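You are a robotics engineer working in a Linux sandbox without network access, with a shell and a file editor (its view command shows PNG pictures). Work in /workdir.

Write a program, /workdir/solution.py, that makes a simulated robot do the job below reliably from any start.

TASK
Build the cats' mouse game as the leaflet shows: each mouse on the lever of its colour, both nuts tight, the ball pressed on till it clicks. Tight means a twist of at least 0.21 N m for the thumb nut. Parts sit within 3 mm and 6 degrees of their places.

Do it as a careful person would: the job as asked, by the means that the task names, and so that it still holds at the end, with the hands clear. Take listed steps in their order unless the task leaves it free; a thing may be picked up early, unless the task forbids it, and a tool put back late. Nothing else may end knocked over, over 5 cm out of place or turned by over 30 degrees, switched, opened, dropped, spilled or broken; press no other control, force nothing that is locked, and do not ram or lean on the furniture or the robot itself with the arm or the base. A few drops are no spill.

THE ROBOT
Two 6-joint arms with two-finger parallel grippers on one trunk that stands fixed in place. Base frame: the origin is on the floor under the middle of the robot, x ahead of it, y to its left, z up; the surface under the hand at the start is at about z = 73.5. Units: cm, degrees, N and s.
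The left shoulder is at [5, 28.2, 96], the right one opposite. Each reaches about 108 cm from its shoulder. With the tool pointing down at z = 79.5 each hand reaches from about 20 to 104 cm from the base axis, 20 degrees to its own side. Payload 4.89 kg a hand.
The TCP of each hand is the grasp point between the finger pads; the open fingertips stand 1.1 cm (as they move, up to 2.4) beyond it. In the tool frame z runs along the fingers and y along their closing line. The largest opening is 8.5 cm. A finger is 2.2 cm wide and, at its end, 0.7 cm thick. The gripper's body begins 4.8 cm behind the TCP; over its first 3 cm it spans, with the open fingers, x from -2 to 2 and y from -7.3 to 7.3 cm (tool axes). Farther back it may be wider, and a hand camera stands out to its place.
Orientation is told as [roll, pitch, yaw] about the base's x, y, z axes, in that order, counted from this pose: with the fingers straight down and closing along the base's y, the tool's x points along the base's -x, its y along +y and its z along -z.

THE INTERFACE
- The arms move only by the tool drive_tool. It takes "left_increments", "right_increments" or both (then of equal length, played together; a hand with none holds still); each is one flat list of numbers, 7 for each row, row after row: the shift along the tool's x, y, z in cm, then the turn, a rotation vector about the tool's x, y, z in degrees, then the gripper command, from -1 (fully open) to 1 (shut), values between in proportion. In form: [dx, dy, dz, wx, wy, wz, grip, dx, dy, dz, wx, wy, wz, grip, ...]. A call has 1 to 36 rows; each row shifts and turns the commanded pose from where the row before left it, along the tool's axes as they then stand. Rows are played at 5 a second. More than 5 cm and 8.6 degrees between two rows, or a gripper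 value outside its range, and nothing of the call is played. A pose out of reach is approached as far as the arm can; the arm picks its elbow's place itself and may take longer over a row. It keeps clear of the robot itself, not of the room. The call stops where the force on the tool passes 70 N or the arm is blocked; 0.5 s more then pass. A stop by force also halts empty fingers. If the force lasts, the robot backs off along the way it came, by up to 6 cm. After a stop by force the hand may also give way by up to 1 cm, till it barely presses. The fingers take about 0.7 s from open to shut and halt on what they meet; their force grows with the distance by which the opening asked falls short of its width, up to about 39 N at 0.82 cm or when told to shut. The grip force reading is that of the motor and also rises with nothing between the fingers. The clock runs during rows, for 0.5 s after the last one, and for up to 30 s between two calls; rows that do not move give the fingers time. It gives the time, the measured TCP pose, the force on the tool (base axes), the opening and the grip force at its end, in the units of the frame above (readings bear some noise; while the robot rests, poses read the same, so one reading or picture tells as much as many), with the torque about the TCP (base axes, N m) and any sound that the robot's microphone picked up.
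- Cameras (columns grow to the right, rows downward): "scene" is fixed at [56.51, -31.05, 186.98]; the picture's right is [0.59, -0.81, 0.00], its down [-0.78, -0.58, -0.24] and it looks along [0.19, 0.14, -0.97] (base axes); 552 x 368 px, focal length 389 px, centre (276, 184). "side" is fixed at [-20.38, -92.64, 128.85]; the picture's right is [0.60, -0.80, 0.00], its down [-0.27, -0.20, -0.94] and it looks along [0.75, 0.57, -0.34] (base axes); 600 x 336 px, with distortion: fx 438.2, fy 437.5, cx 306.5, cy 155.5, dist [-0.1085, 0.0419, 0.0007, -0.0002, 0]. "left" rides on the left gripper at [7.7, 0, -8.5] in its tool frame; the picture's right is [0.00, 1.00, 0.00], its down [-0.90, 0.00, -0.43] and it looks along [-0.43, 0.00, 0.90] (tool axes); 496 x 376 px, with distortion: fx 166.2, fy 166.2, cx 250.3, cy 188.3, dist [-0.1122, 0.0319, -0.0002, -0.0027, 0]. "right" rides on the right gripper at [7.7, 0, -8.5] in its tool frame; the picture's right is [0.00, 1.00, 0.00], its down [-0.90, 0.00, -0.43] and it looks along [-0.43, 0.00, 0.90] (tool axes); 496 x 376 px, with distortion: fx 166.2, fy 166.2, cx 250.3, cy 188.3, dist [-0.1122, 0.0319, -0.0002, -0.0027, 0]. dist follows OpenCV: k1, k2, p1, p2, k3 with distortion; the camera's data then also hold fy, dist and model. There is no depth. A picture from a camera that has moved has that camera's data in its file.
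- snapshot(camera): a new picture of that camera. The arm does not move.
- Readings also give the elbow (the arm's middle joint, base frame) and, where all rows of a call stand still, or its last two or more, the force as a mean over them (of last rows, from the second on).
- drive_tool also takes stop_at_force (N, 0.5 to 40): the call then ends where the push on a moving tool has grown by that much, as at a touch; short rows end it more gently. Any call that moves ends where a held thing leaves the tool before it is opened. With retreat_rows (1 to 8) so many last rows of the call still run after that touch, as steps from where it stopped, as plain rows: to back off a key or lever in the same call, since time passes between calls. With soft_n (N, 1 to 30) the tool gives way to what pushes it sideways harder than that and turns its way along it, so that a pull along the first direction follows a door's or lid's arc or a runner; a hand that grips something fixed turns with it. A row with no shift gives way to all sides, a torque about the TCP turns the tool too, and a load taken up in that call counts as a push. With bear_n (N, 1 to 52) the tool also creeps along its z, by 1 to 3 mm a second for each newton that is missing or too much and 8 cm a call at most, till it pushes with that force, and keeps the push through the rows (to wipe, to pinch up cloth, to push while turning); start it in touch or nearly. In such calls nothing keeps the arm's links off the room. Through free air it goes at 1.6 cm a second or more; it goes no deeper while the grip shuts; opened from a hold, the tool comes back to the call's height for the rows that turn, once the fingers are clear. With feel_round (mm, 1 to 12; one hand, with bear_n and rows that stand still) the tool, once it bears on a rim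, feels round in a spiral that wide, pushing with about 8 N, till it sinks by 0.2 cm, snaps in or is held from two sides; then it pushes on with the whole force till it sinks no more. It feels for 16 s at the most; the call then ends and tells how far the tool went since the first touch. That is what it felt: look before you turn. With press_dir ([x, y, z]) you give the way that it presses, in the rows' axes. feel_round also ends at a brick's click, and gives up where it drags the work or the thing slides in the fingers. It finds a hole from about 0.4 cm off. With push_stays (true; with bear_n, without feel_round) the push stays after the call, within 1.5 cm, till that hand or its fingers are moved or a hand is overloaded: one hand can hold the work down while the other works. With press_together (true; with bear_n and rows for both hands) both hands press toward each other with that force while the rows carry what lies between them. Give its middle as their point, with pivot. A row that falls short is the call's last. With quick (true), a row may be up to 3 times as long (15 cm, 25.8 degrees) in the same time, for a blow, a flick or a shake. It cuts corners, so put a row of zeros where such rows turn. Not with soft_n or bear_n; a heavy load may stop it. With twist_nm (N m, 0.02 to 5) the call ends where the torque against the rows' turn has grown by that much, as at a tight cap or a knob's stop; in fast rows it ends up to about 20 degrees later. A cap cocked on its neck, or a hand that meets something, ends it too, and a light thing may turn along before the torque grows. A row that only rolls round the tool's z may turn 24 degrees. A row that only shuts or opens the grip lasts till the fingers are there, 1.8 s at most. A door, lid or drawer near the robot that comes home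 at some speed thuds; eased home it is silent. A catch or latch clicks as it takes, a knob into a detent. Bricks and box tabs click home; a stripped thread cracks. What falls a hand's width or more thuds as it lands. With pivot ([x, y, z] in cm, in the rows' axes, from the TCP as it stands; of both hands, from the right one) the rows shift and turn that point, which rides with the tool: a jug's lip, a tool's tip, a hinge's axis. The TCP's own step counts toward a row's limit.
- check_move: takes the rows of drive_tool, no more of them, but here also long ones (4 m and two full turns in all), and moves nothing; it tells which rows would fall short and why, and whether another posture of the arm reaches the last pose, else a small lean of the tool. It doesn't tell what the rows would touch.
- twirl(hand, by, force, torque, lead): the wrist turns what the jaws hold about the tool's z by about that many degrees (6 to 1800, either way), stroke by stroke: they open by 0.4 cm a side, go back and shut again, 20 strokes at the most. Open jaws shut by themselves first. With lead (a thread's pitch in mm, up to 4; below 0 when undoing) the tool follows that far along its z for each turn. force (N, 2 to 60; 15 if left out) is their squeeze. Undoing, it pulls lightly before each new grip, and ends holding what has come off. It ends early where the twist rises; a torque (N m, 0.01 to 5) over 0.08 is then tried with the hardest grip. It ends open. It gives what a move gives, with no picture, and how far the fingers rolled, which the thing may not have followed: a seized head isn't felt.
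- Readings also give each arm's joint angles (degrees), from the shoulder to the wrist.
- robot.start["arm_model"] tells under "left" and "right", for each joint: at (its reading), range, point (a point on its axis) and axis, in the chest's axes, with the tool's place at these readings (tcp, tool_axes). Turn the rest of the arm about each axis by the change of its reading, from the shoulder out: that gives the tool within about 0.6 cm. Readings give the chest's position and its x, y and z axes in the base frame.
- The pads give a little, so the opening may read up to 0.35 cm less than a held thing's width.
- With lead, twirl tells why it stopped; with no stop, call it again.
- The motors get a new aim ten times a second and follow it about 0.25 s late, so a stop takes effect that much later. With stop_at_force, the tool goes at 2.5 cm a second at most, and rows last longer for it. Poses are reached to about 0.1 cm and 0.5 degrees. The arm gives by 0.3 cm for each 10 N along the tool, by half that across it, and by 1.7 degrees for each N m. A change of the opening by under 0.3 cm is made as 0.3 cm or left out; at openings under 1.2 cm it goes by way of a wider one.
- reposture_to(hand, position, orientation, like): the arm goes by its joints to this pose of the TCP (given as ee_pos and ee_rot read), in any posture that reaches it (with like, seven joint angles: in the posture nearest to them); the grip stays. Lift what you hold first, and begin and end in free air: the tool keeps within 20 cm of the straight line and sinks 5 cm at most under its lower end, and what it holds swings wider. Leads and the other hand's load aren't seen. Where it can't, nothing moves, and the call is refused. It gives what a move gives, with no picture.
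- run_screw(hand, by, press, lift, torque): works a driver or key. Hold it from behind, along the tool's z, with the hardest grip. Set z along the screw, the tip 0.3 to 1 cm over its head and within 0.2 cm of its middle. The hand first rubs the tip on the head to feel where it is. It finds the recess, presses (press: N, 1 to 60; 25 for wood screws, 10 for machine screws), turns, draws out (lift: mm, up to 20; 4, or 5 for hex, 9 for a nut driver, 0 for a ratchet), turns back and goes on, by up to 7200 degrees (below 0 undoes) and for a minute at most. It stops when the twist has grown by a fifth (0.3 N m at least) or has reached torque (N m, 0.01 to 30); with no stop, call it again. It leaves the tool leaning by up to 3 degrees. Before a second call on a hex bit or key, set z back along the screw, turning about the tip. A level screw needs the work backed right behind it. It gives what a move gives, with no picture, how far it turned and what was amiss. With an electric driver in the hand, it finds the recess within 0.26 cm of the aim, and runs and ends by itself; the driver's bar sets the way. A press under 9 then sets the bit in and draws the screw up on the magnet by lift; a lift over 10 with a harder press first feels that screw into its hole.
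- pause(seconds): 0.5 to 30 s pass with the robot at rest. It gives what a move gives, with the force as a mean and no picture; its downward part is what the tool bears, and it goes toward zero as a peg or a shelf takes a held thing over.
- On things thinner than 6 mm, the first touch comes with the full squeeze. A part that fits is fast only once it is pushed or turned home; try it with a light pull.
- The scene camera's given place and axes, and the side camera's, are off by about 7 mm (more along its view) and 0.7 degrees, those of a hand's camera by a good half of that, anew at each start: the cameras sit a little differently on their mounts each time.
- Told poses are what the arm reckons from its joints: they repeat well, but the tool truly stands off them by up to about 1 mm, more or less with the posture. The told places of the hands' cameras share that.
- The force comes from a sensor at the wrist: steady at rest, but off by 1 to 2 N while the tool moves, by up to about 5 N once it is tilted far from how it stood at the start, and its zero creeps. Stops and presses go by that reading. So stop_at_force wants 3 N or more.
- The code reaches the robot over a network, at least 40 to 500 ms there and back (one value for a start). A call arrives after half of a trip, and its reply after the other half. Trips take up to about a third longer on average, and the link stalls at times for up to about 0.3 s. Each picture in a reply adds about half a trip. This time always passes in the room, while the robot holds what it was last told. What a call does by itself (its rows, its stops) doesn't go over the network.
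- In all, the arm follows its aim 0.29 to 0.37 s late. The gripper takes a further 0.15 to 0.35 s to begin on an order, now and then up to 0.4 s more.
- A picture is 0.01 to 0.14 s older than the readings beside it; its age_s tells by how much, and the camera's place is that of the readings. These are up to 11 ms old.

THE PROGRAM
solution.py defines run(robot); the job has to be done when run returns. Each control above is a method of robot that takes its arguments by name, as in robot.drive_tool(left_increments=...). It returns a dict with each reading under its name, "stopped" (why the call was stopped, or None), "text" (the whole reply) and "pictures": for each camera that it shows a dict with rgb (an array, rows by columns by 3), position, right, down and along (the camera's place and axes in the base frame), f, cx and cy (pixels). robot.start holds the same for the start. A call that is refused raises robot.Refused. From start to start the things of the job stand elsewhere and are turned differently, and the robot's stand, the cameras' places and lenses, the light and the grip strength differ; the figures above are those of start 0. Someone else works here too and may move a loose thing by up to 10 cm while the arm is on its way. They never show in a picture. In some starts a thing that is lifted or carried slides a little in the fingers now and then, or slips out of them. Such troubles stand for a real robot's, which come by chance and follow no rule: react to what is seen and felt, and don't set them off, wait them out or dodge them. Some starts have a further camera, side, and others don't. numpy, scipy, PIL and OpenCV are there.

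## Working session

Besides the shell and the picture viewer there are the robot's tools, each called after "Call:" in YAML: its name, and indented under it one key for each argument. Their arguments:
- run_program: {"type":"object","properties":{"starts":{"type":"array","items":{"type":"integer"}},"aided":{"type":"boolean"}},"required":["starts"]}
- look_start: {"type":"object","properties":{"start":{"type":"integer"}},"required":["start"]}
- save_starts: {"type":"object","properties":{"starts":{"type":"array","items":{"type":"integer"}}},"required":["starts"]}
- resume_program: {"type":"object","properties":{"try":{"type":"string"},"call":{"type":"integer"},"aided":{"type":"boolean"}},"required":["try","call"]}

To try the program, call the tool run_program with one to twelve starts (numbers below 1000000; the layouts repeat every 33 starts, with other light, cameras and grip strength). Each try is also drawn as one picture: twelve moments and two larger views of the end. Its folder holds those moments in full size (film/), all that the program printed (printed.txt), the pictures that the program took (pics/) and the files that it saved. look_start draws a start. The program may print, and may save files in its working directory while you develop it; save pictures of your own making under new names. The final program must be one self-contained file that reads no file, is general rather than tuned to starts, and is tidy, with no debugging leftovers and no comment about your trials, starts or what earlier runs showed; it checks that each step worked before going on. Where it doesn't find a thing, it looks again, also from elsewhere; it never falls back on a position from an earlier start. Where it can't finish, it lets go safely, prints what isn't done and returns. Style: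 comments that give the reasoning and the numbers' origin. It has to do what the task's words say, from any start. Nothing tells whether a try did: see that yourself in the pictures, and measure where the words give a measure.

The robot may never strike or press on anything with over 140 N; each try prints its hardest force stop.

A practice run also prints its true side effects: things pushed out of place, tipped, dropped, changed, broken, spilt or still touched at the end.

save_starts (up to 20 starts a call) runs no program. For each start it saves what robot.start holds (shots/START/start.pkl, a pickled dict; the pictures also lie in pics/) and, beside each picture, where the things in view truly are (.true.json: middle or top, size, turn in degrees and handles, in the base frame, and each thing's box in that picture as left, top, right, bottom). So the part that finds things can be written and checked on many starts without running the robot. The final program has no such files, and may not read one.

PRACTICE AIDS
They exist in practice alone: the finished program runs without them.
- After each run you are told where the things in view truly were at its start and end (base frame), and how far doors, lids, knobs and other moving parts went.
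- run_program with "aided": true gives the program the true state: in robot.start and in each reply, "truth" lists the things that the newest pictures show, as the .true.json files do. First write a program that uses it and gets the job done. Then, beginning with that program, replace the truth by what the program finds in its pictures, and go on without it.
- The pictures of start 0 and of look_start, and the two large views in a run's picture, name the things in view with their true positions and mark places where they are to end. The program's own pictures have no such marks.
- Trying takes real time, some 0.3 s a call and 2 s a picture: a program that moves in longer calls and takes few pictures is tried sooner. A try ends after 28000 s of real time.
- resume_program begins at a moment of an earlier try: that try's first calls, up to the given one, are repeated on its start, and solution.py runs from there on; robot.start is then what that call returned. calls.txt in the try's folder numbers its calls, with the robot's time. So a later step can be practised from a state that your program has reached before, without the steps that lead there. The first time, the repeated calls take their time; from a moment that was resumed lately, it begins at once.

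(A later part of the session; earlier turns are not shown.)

```bash
cd /workdir; wc -c src/*.py; cat src/10_geometry.py src/20_parts.py
```

```text
  7312 src/10_geometry.py
 10413 src/20_parts.py
 13483 src/30_vision.py
  8330 src/40_find.py
 13987 src/45_scene.py
  5526 src/50_arm.py
 18086 src/60_plan.py
  1046 src/65_steps.py
 19126 src/70_hands.py
 16769 src/80_build.py
  4644 src/99_debug.py
118722 total
from collections import namedtuple
from contextlib import suppress
from functools import lru_cache, partial
from itertools import product, takewhile

import cv2
import numpy as np
from scipy.ndimage import gaussian_filter1d
from scipy.spatial import ConvexHull
from scipy.spatial.transform import Rotation

# ----------------------------------------------------------------------------------------------
# Geometry. Lengths are cm, angles degrees, poses 4 x 4 matrices in the robot's base frame.
# ----------------------------------------------------------------------------------------------

X, Y, Z = np.eye(3)


def unit(v):
    v = np.asarray(v, float)
    return v / (np.linalg.norm(v, axis=-1, keepdims=True) + 1e-12)


def turn(axis, degrees):
    return Rotation.from_rotvec(unit(axis) * np.radians(degrees)).as_matrix()


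def pose(at=(0, 0, 0), rot=None):
    T = np.eye(4)
    T[:3, 3] = at
    if rot is not None:
        T[:3, :3] = rot
    return T


def inv(T):
    return pose(-T[:3, :3].T @ T[:3, 3], T[:3, :3].T)


def apply(T, points):
    return np.asarray(points, float) @ T[:3, :3].T + T[:3, 3]


def shifted(T, by):
    return pose(T[:3, 3] + by, T[:3, :3])


def rotvec(R):
    return Rotation.from_matrix(R).as_rotvec(degrees=True)


def turned(T, vector, about):
    """T after a turn (rotation vector in base axes) about a point."""
    R = Rotation.from_rotvec(vector, degrees=True).as_matrix()
    return pose(about + R @ (T[:3, 3] - about), R @ T[:3, :3])


def apart(A, B):
    """Distance and angle between two poses."""
    return np.linalg.norm(A[:3, 3] - B[:3, 3]), np.linalg.norm(rotvec(A[:3, :3].T @ B[:3, :3]))


def between(A, B, share):
    rot = Rotation.from_rotvec(rotvec(A[:3, :3].T @ B[:3, :3]) * share, degrees=True)
    return pose(A[:3, 3] + share * (B[:3, 3] - A[:3, 3]), A[:3, :3] @ rot.as_matrix())


def angle(a, b):
    return np.degrees(np.arccos(np.clip(unit(a) @ unit(b), -1, 1)))


def heading(T):
    return np.degrees(np.arctan2(T[1, 0], T[0, 0]))


def wrap(degrees, period=360):
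    return (degrees + period / 2) % period - period / 2


def swing(a, b):
    """The shortest turn that takes direction a to b."""
    axis = np.cross(a, b)
    return turn(axis if np.linalg.norm(axis) > 1e-9 else np.cross(a, (0.6, 0.8, 0.1)), angle(a, b))


def ring(count):
    a = (np.arange(count) + 0.5) * 2 * np.pi / count
    return np.c_[np.cos(a), np.sin(a), np.zeros(count)]


def spaced(low, high, step):
    count = max(1, int(round((high - low) / step + 1e-3)))
    return low + (np.arange(count) + 0.5) * (high - low) / count


class Shape:
    """A rigid body made of convex solids, with the points that a picture of it is matched by.

    edges: rows of point, tangent, normals of the two faces that meet there, weight, own colour?
    skin:  rows of point, normal, weight, own colour?; on round faces, where outlines may fall
    """

    STEP = 0.25

    def __init__(self):
        self.edges, self.skin = np.zeros((0, 14)), np.zeros((0, 8))
        self.solids, self.corners, self.holes, self.cloud = [], [], [], np.zeros((0, 3))

    def _edge(self, points, tangents, first, second, weight, own):
        n = len(points)
        columns = [np.broadcast_to(c, (n, 3)) for c in (points, tangents, first, second)]
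        self.edges = np.r_[self.edges, np.c_[(*columns, np.full(n, weight), np.full(n, own))]]

    def solid(self, corners):
        """A convex solid that hides and obstructs, given by its corners."""
        corners = np.asarray(corners, float)
        planes = np.unique(np.round(ConvexHull(corners).equations, 5) + 0.0, axis=0)
        middle = (corners.max(0) + corners.min(0)) / 2
        self.corners.append(corners)
        self.solids.append((planes, middle, np.linalg.norm(corners - middle, axis=1).max()))
        return self

    def box(self, x, y, z, weight=1.0, own=True, foot=1.0):
        """foot weighs the lower edges, which may lie in a contact shadow or be no edges at all."""
        span, axes = np.array([x, y, z], float), np.eye(3)
        for k in range(3):
            a, b = (k + 1) % 3, (k + 2) % 3
            along = spaced(*span[k], self.STEP)[:, None] * axes[k]
            for i in (0, 1):
                for j in (0, 1):
                    low = (a == 2 and i == 0) or (b == 2 and j == 0)
                    self._edge(along + span[a, i] * axes[a] + span[b, j] * axes[b], axes[k],
                               (2 * i - 1) * axes[a], (2 * j - 1) * axes[b],
                               weight * (foot if low else 1), own)
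        ticks = [np.linspace(*s, int(np.ceil((s[1] - s[0]) / 0.6)) + 1) for s in span]
        grid = np.stack(np.meshgrid(*ticks), -1).reshape(-1, 3)
        self.cloud = np.r_[self.cloud, grid[np.isclose(grid[..., None], span).any((1, 2))]]
        return self.solid([(i, j, k) for i in x for j in y for k in z])

    def lathe(self, profile, place=np.eye(4), weight=1.0, own=True, foot=1.0):
        """A convex body of revolution about the z of place; profile: (radius, z) from below."""
        profile = np.array(profile, float)
        R, around = place[:3, :3], ring(64)
        outline = np.r_[[[0, profile[0, 1]]], profile, [[0, profile[-1, 1]]]]
        normals = unit(np.diff(outline, axis=0)[:, ::-1] * (1, -1))
        for k, (r, z) in enumerate(profile):
            if r > 0.15 and normals[k] @ normals[k + 1] < 0.8:
                out = ring(int(round(2 * np.pi * r / self.STEP)))
                faces = [(n[0] * out + n[1] * Z) @ R.T for n in normals[k:k + 2]]
                self._edge(apply(place, r * out + z * Z), np.cross(Z, out) @ R.T, *faces,
                           weight * (foot if k == 0 else 1), own)
        for a, b, n in zip(profile, profile[1:], normals[1:]):
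            length = np.linalg.norm(b - a)
            for s in spaced(0, 1, self.STEP / length):
                r, z = a + s * (b - a)
                rows = np.c_[apply(place, r * around + z * Z), (n[0] * around + n[1] * Z) @ R.T,
                             np.full(64, weight), np.full(64, own)]
                self.skin = np.r_[self.skin, rows]
        for a, b in zip(outline, outline[1:]):
            for s in np.linspace(0, 1, int(np.linalg.norm(b - a) / 0.6) + 2)[1:]:
                r, z = a + s * (b - a)
                self.cloud = np.r_[self.cloud, apply(place, r * ring(int(r * 9) + 5) + z * Z)]
        return self.solid(apply(place, np.vstack([r * ring(12) + z * Z for r, z in profile])))

    def join(self, other, T):
        """Adds another shape at pose T."""
        R, edges, skin = T[:3, :3], other.edges, other.skin
        self.edges = np.r_[self.edges, np.c_[apply(T, edges[:, :3]), *(
            edges[:, k:k + 3] @ R.T for k in (3, 6, 9)), edges[:, 12:]]]
        self.skin = np.r_[self.skin, np.c_[apply(T, skin[:, :3]), skin[:, 3:6] @ R.T, skin[:, 6:]]]
        for corners in other.corners:
            self.solid(apply(T, corners))
        return self

    def hole(self, at, radius, side=1, weight=1.0):
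        """The rim of an upright hole in a face that looks up (side 1) or down (-1)."""
        out = ring(int(round(2 * np.pi * radius / self.STEP * 1.5)))
        self._edge(at + radius * out, np.cross(Z, out), side * Z, side * Z, weight, False)
        self.holes.append((np.array(at, float), radius, side))
        return self
# ----------------------------------------------------------------------------------------------
# The hand and the parts, as measured in close-up pictures. Edges are bevelled, so the sizes that
# match the pictures are some 0.04 cm under the round figures.
# ----------------------------------------------------------------------------------------------


def finger_reach(opening):
    """How far the fingertips stand beyond the TCP: they swing on links, out as they close.
    Measured by touching the table at these openings."""
    return np.interp(opening, (0, 0.9, 2.1, 3.4, 5.1, 6.85, 7.7, 8.5),
                     (2.36, 2.38, 2.35, 2.26, 2.02, 1.64, 1.38, 1.06))


def gripper(opening):
    return _gripper(round(float(opening), 1))


@lru_cache(maxsize=None)
def _gripper(opening):
    """The hand in the tool frame. Its first two solids are the fingers."""
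    half, tip = opening / 2, finger_reach(opening)
    hand = Shape()
    # Felt out at an edge: 0.6 behind its end a finger is 1.25 thick.
    finger = [(half, tip), (half + 0.72, tip), (half + 1.27, tip - 0.5), (half + 1.3, tip - 3.8),
              (half, tip - 3.8)]
    links = [(half + 0.2, tip - 3.8), (half + 1.3, tip - 3.5), (half + 3.0, tip - 4.2),
             (7.0, np.interp(opening, (0, 8.5), (-6.2, -8.8))), (4, -9), (0.6, -9), (0.6, -5.5)]
    for section, width in (finger, 1.1), (links, 1.95):
        for s in (-1, 1):
            hand.solid([(x, s * y, z) for x in (-width, width) for y, z in section])
    hand.solid([(x, y, z) for x in (-2, 2) for y in (-3.3, 3.3) for z in (-4.8, -9)])  # palm
    return hand


# What lies behind the camera's view: the gripper's body, its plug box, the camera on its stalk.
HAND_BACK = Shape().solid(np.vstack([3.9 * ring(10) + z * Z for z in (-8.7, -20)]))
HAND_BACK.solid([(x, y, z) for x in (-5.7, -3) for y in (-1.3, 1.3) for z in (-8, -12)])
HAND_BACK.solid([(x, y, z) for y in (-1.6, 1.6) for x, z in [
    (6.6, -8.6), (9.3, -7.9), (10.3, -10.7), (7.6, -11.6), (3.5, -12.3), (3.5, -11)]])

# Places on the base: x points away from the paws, y from the post to the red lever, and the
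# origin is under the middle of the plate.
PLATE = 1.4  # its thickness
MIDDLE = 4.5  # y of the middle of the four lanes
LANES = {"red": 12.0, "yellow": 7.0, "green": 2.0, "blue": -3.0}  # the leaflet's order
AXLE_X, STUD_X, WALL_X = -3.0, 4.5, 8.6
ENDS = (MIDDLE + 11.3, MIDDLE - 11.3)  # y of the keeper's pegs and of the studs
POST = (-2.0, -14.0)


def base_shape():
    base = Shape().box((-9.95, 9.95), (-18, 18), (0, PLATE - 0.2), foot=0.3)  # well rounded
    bearings = [(-1.37, 1.37), (3.63, 6.37), (-6.37, -3.63), (8.64, 12.47), (-12.47, -8.64)]
    for span in np.add(bearings, MIDDLE):
        for cheek in (-1.2, -0.43), (0.43, 1.2):
            base.box(np.add(cheek, AXLE_X), span, (PLATE, 4.53), foot=0)
    for y, out in zip(ENDS, (1, -1)):
        base.lathe([(0.36, 4.5), (0.36, 6.05)], pose((AXLE_X, y, 0)), foot=0)
        base.lathe([(0.36, PLATE), (0.36, 9.12)], pose((STUD_X, y, 0)), foot=0)
        for x in (-1.8, 1.8):
            base.lathe([(0.22, PLATE), (0.22, 2.1)], pose((STUD_X + x, y, 0)), foot=0)
        base.box((7.72, 9.46), sorted((y + 1.3 * out, y + 1.8 * out)), (PLATE, 2.1), foot=0)
    base.box((5.4, 6.6), (MIDDLE - 9.5, MIDDLE + 9.5), (PLATE, 2.73), foot=0)  # the levers' rest
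    base.box((7.15, 7.72), (MIDDLE - 9.5, MIDDLE + 9.5), (PLATE, 2.1), foot=0)
    base.box((9.46, 10.0), (MIDDLE - 13.1, MIDDLE + 13.1), (PLATE, 2.1), foot=0)
    base.lathe([(0.8, PLATE), (0.8, 17.3)], pose((*POST, 0)), foot=0)
    return base.lathe([(0.41, 17.3), (0.41, 18.65)], pose((*POST, 0)), foot=0)


def lever_shape():
    """The paw is at -x, the mouse's peg at +x."""
    lever = Shape().box((-8.05, 8.22), (-1, 1), (0, 1.03), foot=0.3)
    lever.lathe([(1.57, 1.03), (1.57, 1.53)], pose((-6.68, 0, 0)))
    lever.lathe([(0.36, 1.03), (0.36, 2.55)], pose((6.2, 0, 0)), own=False, foot=0)
    return lever.lathe([(0.27, -2.05), (0.27, 2.05)], pose((-1.3, 0, 0.65), turn(X, 90)), own=False)


def slab(x, y, z, holes=()):
    """A box with its origin in the middle and through holes given as (x, y, radius)."""
    shape = Shape().box((-x / 2, x / 2), (-y / 2, y / 2), (-z / 2, z / 2), foot=0.3)
    for hx, hy, radius in holes:
        for side in (1, -1):
            shape.hole((hx, hy, side * z / 2), radius, side)
    return shape


def drum_shape():
    drum = Shape().lathe([(2.55, -1.965), (2.55, 1.965)], foot=0.3)
    return drum.hole((0, 0, 1.965), 0.84).hole((0, 0, -1.965), 0.84, -1)


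def nut_shape():
    """The origin is the middle of the disc, which stands on a hub."""
    nut = Shape().lathe([(1.35, -0.48), (1.35, 0.48)]).lathe([(0.76, -1.0), (0.76, -0.48)], foot=0.5)
    return nut.hole((0, 0, 0.48), 0.37).hole((0, 0, -1.0), 0.37, -1)


# Points on a mouse's ears and eyes. It looks along -x, at the paw of its lever.
EARS = np.array([(0.5, side * y, z) for side in (1, -1)
                 for y, z in ((1.05, 3.65), (1.1, 3.4), (1.3, 3.5), (1.3, 3.2))])
EYES = np.array([(-0.88, side * 0.41, 3.59) for side in (1, -1)])


def mouse_shape():
    return Shape().lathe([(1.33, 0), (1.35, 1.2), (1.35, 2.2), (1.2, 2.8), (0.98, 3.4), (0.75, 3.9),
                          (0.45, 4.3), (0.2, 4.5)], foot=0.3).hole((0, 0, 0), 0.45, -1)


def ball_shape(weight=1.0):
    """The origin is the ball's centre; the collar points to -z. weight is that of the sphere."""
    a = np.radians(np.linspace(-42, 90, 13))
    ball = Shape().lathe(1.99 * np.c_[np.cos(a), np.sin(a)], weight=weight, foot=0)
    return ball.lathe([(1.32, -2.84), (1.32, -1.4)], own=False).hole((0, 0, -2.84), 0.45, -1)


class Kind:
    """What all parts of one sort share.

    same:  the turns that leave it looking and fitting as before
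    rests: the ways it can lie on a flat top, the way it is built in first: its turn, and the
           height at which its outline is sharpest from above
    falls: the same for the ways in which it lies only after a fall
    grips: point and direction of each line along which the fingers may close, and the width there
    depths: how far past that line the fingertips may go
    soft:  whether the grip squashes it
    """

    def __init__(self, shape, same, rests, grips, depths, falls=(), round_=False, soft=False):
        self.shape, self.grips, self.depths = shape, grips, depths
        self.round, self.soft = round_, soft
        self.middle = (shape.cloud.min(0) + shape.cloud.max(0)) / 2
        self.size = np.linalg.norm(shape.cloud, axis=1).max()
        self.long = self.size > 5
        self.same = np.array([pose(rot=R) for R in same])
        self.rests, self.falls = ([(pose((0, 0, -(shape.cloud @ R[2]).min()), R), level)
                                   for R, level in ways] for ways in (rests, falls))

    def yaws(self, rest, step):
        """The turns on the floor, a step apart, that differ for a part that rests so."""
        twins = (rest @ self.same @ inv(rest))[:, 2, 2] > 0.999
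        return np.arange(0, 360 / twins.sum() - 1, step)


LEVEL = np.eye(3)
HALF_TURNS = [LEVEL, turn(X, 180), turn(Y, 180), turn(Z, 180)]
SPINS = [turn(Z, a) for a in range(0, 360, 15)]
FLIPS_AND_SPINS = SPINS + [R @ turn(X, 180) for R in SPINS]

THIN = (-0.2, 0, 0.15, 0.3, 0.4)  # a flat part leaves the fingertips little room over the table

KINDS = {
    "base": Kind(base_shape(), [LEVEL], [(LEVEL, PLATE)],
                 [((AXLE_X, MIDDLE - 5, 3.6), *way) for way in ((Y, 2.75), (X, 2.4))], (0.5, 1.0)),
    # A fallen lever lies on its peg and its paw, and it may lean on an end of its axle as well.
    "lever": Kind(lever_shape(), [LEVEL], [(LEVEL, 1.1)],
                  [((x, 0, 0.52), *way) for x in (2.2, 4.0, -3.7, 6.8)
                   for way in ((Y, 2.0), (Z, 1.05))], THIN,
                  [(turn(Y, -4) @ turn(X, 180), 2.0), (turn(X, 133), 2.2), (turn(X, -133), 2.2)]),
    "keeper": Kind(slab(2.36, 24.94, 1.16, [(0, y, 0.45) for y in (-11.3, 11.3)]), HALF_TURNS,
                   [(LEVEL, 1.2)], [((0, y, 0), *way) for y in (0, 5, -5, 9, -9)
                                    for way in ((X, 2.4), (Z, 1.2))], THIN, [(turn(Y, 90), 2.4)]),
    "mouse": Kind(mouse_shape(), [LEVEL], [(LEVEL, 2.2), (turn(Y, 92), 1.5)],
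                  [*(((0, 0, 1.5), R[1], 2.7) for R in SPINS[:12]), ((0, 0, 2.25), Z, 4.5)],
                  (0.3, 0.6, 1.0), round_=True),
    "block": Kind(slab(5.54, 2.38, 5.44, [(0, 0, 0.43), (-1.8, 0, 0.33), (1.8, 0, 0.33)]),
                  HALF_TURNS, [(LEVEL, 5.5), (turn(X, 90), 2.4), (turn(Y, 90), 5.6)],
                  [((0, 0, 0), X, 5.6), ((0, 0, 0), Y, 2.4)], (-0.6, -0.3, 0, 0.3)),
    "wall": Kind(slab(1.55, 24.8, 5.47), HALF_TURNS, [(LEVEL, 5.5), (turn(Y, 90), 1.6)],
                 [*(((0, y, 1.5), X, 1.6) for y in (0, 3, -3, 6, -6, 10, -10)),
                  *(((0, y, 0), Z, 5.5) for y in (0, 5, -5, 9, -9))], (0, 0.5, 1.0)),
    "lid": Kind(slab(5.58, 25.58, 1.16, [(0, y, 1.81) for y in (-7.5, -2.5, 2.5, 7.5)]
                     + [(0, y, 0.42) for y in (-11.3, 11.3)]), HALF_TURNS,
                [(LEVEL, 1.2)], [*(((0, y, 0), X, 5.6) for y in (0, 5, -5, 10, -10)),
                                 *(((1.5, y, 0), Z, 1.2) for y in (0, 5, -5))], THIN,
                [(turn(Y, 90), 5.6)]),
    "nut": Kind(nut_shape(), SPINS, [(LEVEL, 1.4), (turn(Y, 90), 1.5)],
                [((0, 0, 0), Y, 2.8)], (0.2, 0.45, 0.7),
                [(turn(Y, 180), 1.0), (turn(Y, 41), 1.5)], round_=True),
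    "drum": Kind(drum_shape(), FLIPS_AND_SPINS, [(LEVEL, 4.0), (turn(Y, 90), 3.0)],
                 [((0, 0, 0), Y, 5.2)], (0.4, 0.8, 1.2), round_=True),
    # Lying, the ball leans on its collar's rim: 2.84 cos 75 + 1.32 sin 75 is its radius.
    "ball": Kind(ball_shape(), SPINS, [(LEVEL, 3.0), (turn(Y, 75), 2.2)], [((0, 0, 0), Y, 4.0)],
                 (0.5, 0.8, 1.1, 1.4), round_=True, soft=True),
}

# Colours as ln(red / green), ln(green / blue) and ln(brightness), less those of the wood around.
COLOURS = {
    "red": (0.55, -0.14, -0.3), "yellow": (0.03, 0.39, 0.1), "green": (-0.55, 0.18, -0.28),
    "blue": (-0.38, -0.58, -0.25), "teal": (-0.68, -0.23, -0.3), "beige": (-0.01, 0.09, 0.06),
    "white": (-0.12, -0.16, 0.45), "brown": (0.12, 0.0, -0.56), "cheese": (-0.01, 0.37, 0.19),
    "brass": (0.12, 0.46, -0.55), "pink": (0.25, -0.3, 0.1), "beech": (0.04, 0.04, 0.07),
    "ear": (0.12, -0.28, 0.2),
}
```

```bash
cd /workdir; cat src/45_scene.py src/50_arm.py
```

```text
# ----------------------------------------------------------------------------------------------
# The scene: what is where.
# ----------------------------------------------------------------------------------------------

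TABLE = 73.5  # as the task gives it
BOARD = TABLE + 0.9  # the top of the loose board that the game lies on
# The board's edge is rounded, so it shows a little under the top. The table's front edge and its
# half width are told from the board's middle.
BOARD_SIZE = (17.4, 45.0)
BOARD_SHAPE = Shape().box((-17.4, 17.4), (-45, 45), (-0.9, -0.13), foot=0)
TABLE_FRONT, TABLE_SIDE = -23.35, 67.8

FLAT = (0.8, 0.8, 0.03, 0.1, 0.1, 4)  # the slack of a thing that is known to lie flat
LOOSE = (0.8, 0.8, 0.6, 8, 8, 8)  # and of one that may lean
SNUG = ("keeper", "block", "lid", "drum")  # their holes leave them under a millimetre of play


class Part(Body):
    def __init__(self, sort, colour):
        super().__init__(KINDS[sort].shape, None)
        self.sort, self.kind, self.colour = sort, KINDS[sort], colour
        self.name = f"{colour} {sort}"
        self.rests = self.kind.rests  # the ways in which it may lie
        self.on_base = None  # its pose on the base, once it is built in
        self.merit, self.flat = 0.0, sort == "base"  # how well it was seen; whether it lies flat
        self.missed = 0  # how often in a row the hands have failed to get it
        self.astray = False

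    def upset(self):
        """After a fall it may lie anywhere near, also on the game, and in any way."""
        self.astray, self.rests = True, self.kind.rests + self.kind.falls

    @property
    def centre(self):
        return apply(self.T, self.kind.middle)

    @property
    def lean(self):
        """The angle between its own upright and the room's."""
        return angle((self.T @ self.kind.same)[:, :3, 2], Z).min()


def depth_in(points, body):
    """How deep the points lie inside the body; below 0 outside."""
    points = apply(inv(body.T), points)
    return np.max([-(points @ planes[:, :3].T + planes[:, 3]).max(1)
                   for planes, _, _ in body.shape.solids], axis=0)


def leaning(kind, T):
    """Pose T tipped to all sides, as far as lifts the part's ends by about 2."""
    middle = apply(T, kind.middle)
    spread = (apply(T, kind.shape.cloud) - middle) * (1, 1, 0)
    lengthwise = np.linalg.svd(spread, full_matrices=False)[2][0]
    for way in (turn(Z, a) @ lengthwise for a in range(0, 360, 90 if kind.long else 45)):
        tip = min(np.degrees(np.arctan(2.2 / (spread @ way).max())), 40)
        for lift in (0, 1.5) if kind.long else (0,):
            yield shifted(turned(T, tip * np.cross(Z, way), middle), lift * Z)


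class Scene:
    def __init__(self):
        self.board, self.base = Body(BOARD_SHAPE, None, FLAT), Part("base", "beech")
        self.built = []  # the parts that are built in, in their order
        # Big and plain ones come first: what they explain is not mistaken for a smaller part.
        self.parts = [Part(*entry) for entry in [
            ("lid", "cheese"), ("keeper", "brown"), ("wall", "white"),
            *(("lever", colour) for colour in LANES), *[("drum", "teal")] * 2,
            *[("drum", "beige")] * 2, *[("block", "white")] * 2, ("ball", "pink"),
            *[("nut", "brass")] * 2, *(("mouse", colour) for colour in LANES)]]

    def bodies(self, *but, near=None, radius=30):
        """The things whose places are known."""
        known = [b for b in (self.base, *self.parts) if b not in but and b.T is not None]
        return [b for b in known if near is None or b.held
                or np.linalg.norm(b.T[:2, 3] - near[:2]) < radius + b.kind.size]

    def move_base(self, T):
        self.base.T = T
        for part in self.built:
            part.T = T @ part.on_base

    def fit_game(self, T, slack, views, blurs, trials=()):
        """Fits the base from pose T on, as one body with the parts that sit on it without play.
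        `trials` are fitted along, in place of their parts."""
        snug = [p for p in self.built if p.sort in SNUG]
        shape = Shape().join(self.base.shape, np.eye(4))
        for part in snug:
            shape.join(part.shape, part.on_base)
        game = Body(shape, T, slack)
        fit([game, *trials], views, self.bodies(self.base, *snug, *(t.part for t in trials)), blurs)
        return game

    def floor(self, points):
        """The height of the board or the table under the points; 0 beside the table."""
        x, y, _ = np.moveaxis(apply(inv(self.board.T), points), -1, 0)
        return np.select([(abs(x) < BOARD_SIZE[0]) & (abs(y) < BOARD_SIZE[1]),
                          (x > TABLE_FRONT) & (abs(y) < TABLE_SIDE)], [BOARD, TABLE], 0)

    def at_back(self, points):
        """Whether points lie behind the board, where the leaflet and the basket stand."""
        x, y, _ = np.moveaxis(apply(inv(self.board.T), points), -1, 0)
        return (x > BOARD_SIZE[0] + 2) & (y > -33)

    def past_side(self, points):
        """How far points go beyond 10 from the table's left end; at 15 stands a tall cabinet."""
        x, y, _ = apply(inv(self.board.T), points).T
        return np.max((y - TABLE_SIDE - 10)[x > TABLE_FRONT - 9], initial=-99)

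    def over_base(self, point, margin=0):
        return all(abs(apply(inv(self.base.T), point)[:2]) < np.add((10, 18), margin))

    def judge(self, part, T, views, slack=LOOSE, blurs=(3, 1.5, 0.9)):
        """Fits the part from pose T on; returns the fitted body and how well it is borne out."""
        body = Body(part.shape, T, slack)
        others = self.bodies(part, near=T[:3, 3], radius=12)
        if not views:
            return body, 0.0
        fit([body], views, others, blurs)
        if part.kind.round:  # its outline says nothing of its spin
            axis = body.T[:3, 2]
            R = swing(T[:3, 2], axis) @ T[:3, :3]
            if abs(axis[2]) < 0.95:  # lying, it is spun so that one of its grips closes level
                R = np.c_[np.cross(unit(np.cross(Z, axis)), axis), unit(np.cross(Z, axis)), axis]
            body.T = pose(body.T[:3, 3], R)
        fill = colour_share(body, part.colour, views, others)
        body.fill = fill  # DBG
        # A wrong fit often takes a smaller thing for a far one, which then lies in the table.
        sunk = self.floor(apply(body.T, part.kind.middle)) - apply(body.T, part.shape.cloud)[:, 2].min()
        return body, (body.support * min(fill / 0.5, 1) * min(body.seen / 12, 1)
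                      * np.interp(sunk, (1.1, 2), (1, 0.4)))

    def find(self, part, overhead, least=0.3, floors=(TABLE, BOARD)):
        """Looks for a part in a view from above, and sets its pose if it is there."""
        guesses = [] if part.T is None else [part.T]
        scores = []
        for score, T in proposals(part, overhead, floors):
            points = apply(T, part.shape.cloud[::5])
            if self.at_back(T[:3, 3]) or any(np.mean(depth_in(points, b) > -0.3) > 0.2
                                             for b in self.bodies(part, near=T[:3, 3], radius=5) if not b.held):
                continue
            if len(scores) == max(8, 4 * len(part.rests)) or score < 0.5 * max(scores, default=0):
                break
            scores.append(score)
            guesses.append(T)
        fits = [self.judge(part, T, best_views(overhead.views, apply(T, part.kind.middle), 4))
                for T in guesses]
        body, part.merit = max(fits, key=lambda entry: entry[1], default=(None, 0))
        if 0.2 < part.merit < 0.7:  # it may lean on something
            views = best_views(overhead.views, apply(body.T, part.kind.middle), 4)
            fits += [self.judge(part, T, views) for T in leaning(part.kind, body.T)]
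            body, part.merit = max(fits, key=lambda entry: entry[1])
        part.log = [(0, *f) for f in fits]  # DBG
        if part.merit < least:
            return False
        part.T = body.T
        views = best_views(overhead.views, part.centre, 4)
        if part.sort == "ball":
            T = pointing(part, views, self.bodies(part, near=part.centre, radius=12))
            body, part.merit = self.judge(part, T, views)
            part.T = body.T
        part.flat = self.settle(part, views)
        return True

    def find_near(self, part, views):
        """Looks where the part was, then as far around as someone may have moved it."""
        floors = [TABLE, BOARD]
        if self.over_base(part.centre, 4):
            floors += [BOARD + z for z in (PLATE, 2.8, 4.2, 5.9, 8.1)]  # it may lie on the game
        for radius, least in (4, 0.6), (15, 0.45):
            reach = radius + part.kind.size
            if self.find(part, Overhead(views, part.centre[:2] - reach, part.centre[:2] + reach),
                         least, floors):
                return True
        part.T = None
        return False

    def settle(self, part, views):
        """If the part rests flat on the board or the table, that fixes its height and tilt."""
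        floor = self.floor(apply(part.T, part.shape.cloud)).max()
        for rest, _ in part.rests:
            up = (part.T @ part.kind.same)[:, :3, :3] @ rest[2, :3]
            if part.kind.round:  # it may have rolled
                axes = (part.T @ part.kind.same)[:, :3, 2]
                across = unit(Z - axes * axes[:, 2:])
                up = axes * rest[2, 2] + across * np.sqrt(max(1 - rest[2, 2] ** 2, 0))
            R = swing(max(up, key=lambda v: v[2]), Z) @ part.T[:3, :3]
            T = pose(part.centre - R @ part.kind.middle, R)
            T[2, 3] = floor - (part.shape.cloud @ R[2]).min()
            points = apply(T, part.shape.cloud)
            gaps = (points - apply(part.T, part.shape.cloud))[:, 2]
            # With no neighbour or edge to lean on it must lie flat, whatever shadows suggest.
            free = np.ptp(self.floor(points)) == 0 and all(
                depth_in(points, b).max() < -0.3
                for b in self.bodies(part, near=T[:3, 3], radius=13) if not b.held)
            if np.abs(gaps).max() < (0.7 if free else 0.45) and apart(T, part.T)[1] < 6 + 4 * free:
                flat, merit = self.judge(part, T, views, FLAT, (1.5, 0.9))
                if merit > (0.7 if free else 0.9) * part.merit:
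                    part.T = flat.T
                    return True
        return False

    def find_base(self, views):
        """Finds the board and the base, and with them how the cameras sit on the hands."""
        overhead = Overhead(views, (56, -90), (122, 76))

        def middle(axis, edges):
            """Where the long straight edges across this axis match their known spacing."""
            lines = [np.roll(overhead.layer(z)[1][..., 0].mean(1 - axis) * (1 - 2 * axis),
                             -round(offset / CELL)) for offset, z in edges]
            return overhead.low[axis] + CELL * np.argmax(gaussian_filter1d(sum(lines), 1.5))

        x, y = BOARD_SIZE
        self.board.T = pose((
            middle(0, [(TABLE_FRONT, TABLE), (-x, BOARD), (x, BOARD)]),
            middle(1, [(-TABLE_SIDE, TABLE), (-y, BOARD), (y, BOARD), (TABLE_SIDE, TABLE)]), BOARD))
        guesses = [T for _, T in proposals(self.base, overhead, [BOARD])
                   if self.floor(T[:3, 3]) == BOARD]
        fits = [self.judge(self.base, T, best_views(views, T[:3, 3], 3), FLAT)[0]
                for T in guesses[:8]]
        if not fits:
            return False
        self.base.T = max(fits, key=lambda body: body.support * min(body.seen / 300, 1)).T
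        self.calibrate(views)
        fit([self.board], views, [self.base])
        return min(self.base.support, self.board.support) > 0.5

    def calibrate(self, views):
        """Fits how the cameras sit on the hands: only then do views from all sides agree."""
        near = [v for v in views if abs(v.eye[1, 3] - self.base.T[1, 3]) < 34]
        self.base.T = pose((*self.base.T[:2, 3], BOARD), turn(Z, heading(self.base.T)))
        self.base.slack = np.array((1, 1, 0.003, 0.02, 0.02, 4))
        fit([self.base], near, (), (4, 2.5, 1.5, 1), dict.fromkeys(v.camera for v in near))

    def find_parts(self, views):
        middle = self.board.T[:2, 3]
        overhead = Overhead(views, middle - (29, TABLE_SIDE), middle + (30, TABLE_SIDE))
        for least in 0.65, 0.3:  # a doubtful find must not take the place of a sure one
            for part in self.parts:
                if part.T is None:
                    self.find(part, overhead, least)

    def find_again(self, views):
        """Forgets the loose parts that are no longer seen in their places, and seeks them."""
        self.find_base_near(views)
        for part in self.bodies(self.base, *self.built):
            if not part.held and self.judge(
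                    part, part.T, best_views(views, part.centre, 4))[1] < 0.45:
                part.T = None
        self.find_parts(views)

    def find_base_near(self, views):
        """Follows the base where it was nudged, or finds it as far off as it may have been put."""
        before = self.base.T

        def tried(T):
            self.move_base(T)
            # Where it overhangs the board, it may dip by half a degree.
            body = self.fit_game(T, (0.8, 0.8, 0.05, 0.3, 0.3, 4), best_views(views, T[:3, 3], 4),
                                 (6, 3, 1.5, 0.8))
            return body.support * min(body.seen / 100, 1), body.T

        fits = [tried(before)]
        if fits[0][0] < 0.62:
            overhead = Overhead(views, before[:2, 3] - 32, before[:2, 3] + 32)
            fits += [tried(T) for T in [
                T for _, T in proposals(self.base, overhead, [BOARD])
                if apart(T, before)[0] < 14 and apart(T, before)[1] < 70][:5]]
        support, T = max(fits, key=lambda entry: entry[0])
        log("base", T[:3, 3], rotvec(T[:3, :3]), np.array([f[0] for f in fits]))  # DBG
        self.move_base(T if support > 0.5 else before)
        return support > 0.5
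# ----------------------------------------------------------------------------------------------
# The arms.
# ----------------------------------------------------------------------------------------------

DOWN = np.diag([-1.0, 1.0, -1.0])  # the tool at roll, pitch and yaw 0
OPEN = 8.5
STRETCH = 0.992  # the elbow is still bent by 15 degrees


def tool_pose(at, angles=(0, 0, 0)):
    return pose(at, Rotation.from_euler("xyz", angles, degrees=True).as_matrix() @ DOWN)


def angles_of(T):
    return Rotation.from_matrix(T[:3, :3] @ DOWN).as_euler("xyz", degrees=True)


def line(A, B, step, angle_step=8.4):
    """Poses from A (left out) to B. Roll, pitch and yaw change evenly, so the wrist never goes
    round the back, where its joint ends."""
    a, b = angles_of(A), angles_of(B)
    roll, pitch, yaw = abs(b - a)
    count = int(max(np.linalg.norm(B[:3, 3] - A[:3, 3]) / step,
                    np.hypot(roll + yaw, pitch) / angle_step)) + 1
    return [tool_pose(A[:3, 3] + s * (B[:3, 3] - A[:3, 3]), a + s * (b - a))
            for s in np.arange(1, count + 1) / count]


class Arm:
    """One arm: where its links go, how it is driven, and its camera."""

    # Link lengths from arm_model: upper arm, forearm, sideways step, wrist link, wrist to TCP.
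    UPPER, FORE, SIDE, WRIST, HAND = 42.5, 39.2, 13.3, 10.0, 24.2

    def __init__(self, robot, name):
        self.robot, self.name, self.side = robot, name, 1 if name == "left" else -1
        self.reply, self.camera, self.clicked = robot.start, Camera(), False
        self.shoulder = (np.array(robot.start["chest position"]) + np.array(
            robot.start["arm_model"][name]["point"][0]) @ np.array(robot.start["chest axes"]))
        self.aim, self.asked = self.tool, OPEN  # the commanded pose and opening
        self.shunned = []  # tool poses at which the present step has gone wrong

    def read(self, key):
        return np.array(self.reply[f"{self.name}_{key}"], float)

    @property
    def tool(self):
        return tool_pose(self.read("ee_pos"), self.read("ee_rot"))

    @property
    def opening(self):
        return float(self.read("width"))

    def posture(self, T):
        """For tool poses: the stretch of the arm (1 is straight), the last joint's angle, and
        the points that its wrist and forearm run through."""
        along = T[..., :3, 2]
        wrist = T[..., :3, 3] - self.HAND * along
        x, y, _ = np.moveaxis(wrist - self.shoulder, -1, 0)
        bearing = np.arctan2(y, x) + self.side * np.arcsin(np.minimum(self.SIDE / np.hypot(x, y), 1))
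        across = np.stack([-np.sin(bearing), np.cos(bearing), 0 * bearing], -1)
        link = unit(np.cross(along, across))
        bend = wrist - self.WRIST * link
        end = bend + self.side * self.SIDE * across
        roll = np.degrees(np.arctan2(-np.sum(link * T[..., :3, 1], -1),
                                     -np.sum(link * T[..., :3, 0], -1)))
        stretch = np.linalg.norm(end - self.shoulder, axis=-1) / (self.UPPER + self.FORE)
        return stretch, roll, [wrist, bend, (bend + end) / 2, end,
                               *(end + k * unit(self.shoulder - end) for k in (8, 16, 24))]

    def reaches(self, T):
        stretch, roll, _ = self.posture(T)
        return stretch < STRETCH and abs(roll) < 160 and abs(angles_of(T)[2]) < 170

    def within_reach(self, T):
        """T, drawn in toward the shoulder if it is too far out."""
        for _ in range(3):
            excess = max(self.posture(T)[0] - STRETCH, 0) * (self.UPPER + self.FORE)
            T = shifted(T, excess * unit((self.shoulder - T[:3, 3]) * (1, 1, 0)))
        return T

    def rows(self, path):
        rows, last = [], self.aim
        for T in path:
            step = inv(last) @ T
            rows += [*step[:3, 3], *rotvec(step[:3, :3]), 1 - 2 * self.asked / OPEN]
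            last = T
        return [float(value) for value in rows]

    def note(self, reply, goal):
        """Keeps the commanded pose: by reckoning, which has no noise, unless the tool is elsewhere."""
        self.reply = reply
        self.clicked |= any(sound in str(reply.get("heard")) for sound in ("snap", "click"))
        distance, turning = apart(goal, self.tool)
        self.aim = self.tool if reply["stopped"] or distance > 0.15 or turning > 0.6 else goal

    def play(self, path, **options):
        """Drives through the poses; returns why it was stopped, or None."""
        while path:
            piece, path = path[:36], path[36:]
            self.note(self.robot.drive_tool(**{f"{self.name}_increments": self.rows(piece)},
                                            **options), piece[-1])
            if self.reply["stopped"] or not path:
                break
            path = line(self.aim, path[0], 4.9) + path[1:]
        return self.reply["stopped"]

    def go(self, *goals, step=4.0, **options):
        path = [self.aim]
        for goal in goals:
            path += line(path[-1], goal, step)
        return self.play(path[1:], **options)

    def grip(self, opening):
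        self.asked = float(np.clip(opening, 0, OPEN))
        for _ in range(3):  # a thing that shifts between the pads ends the call early
            if not self.play([self.aim] * 2):
                break
        return self.opening

    def look(self):
        picture = self.robot.snapshot(camera=self.name)["pictures"][self.name]
        self.camera.places.append(apply(inv(self.tool), picture["position"]))
        return View(picture, self.camera, self.opening)
```

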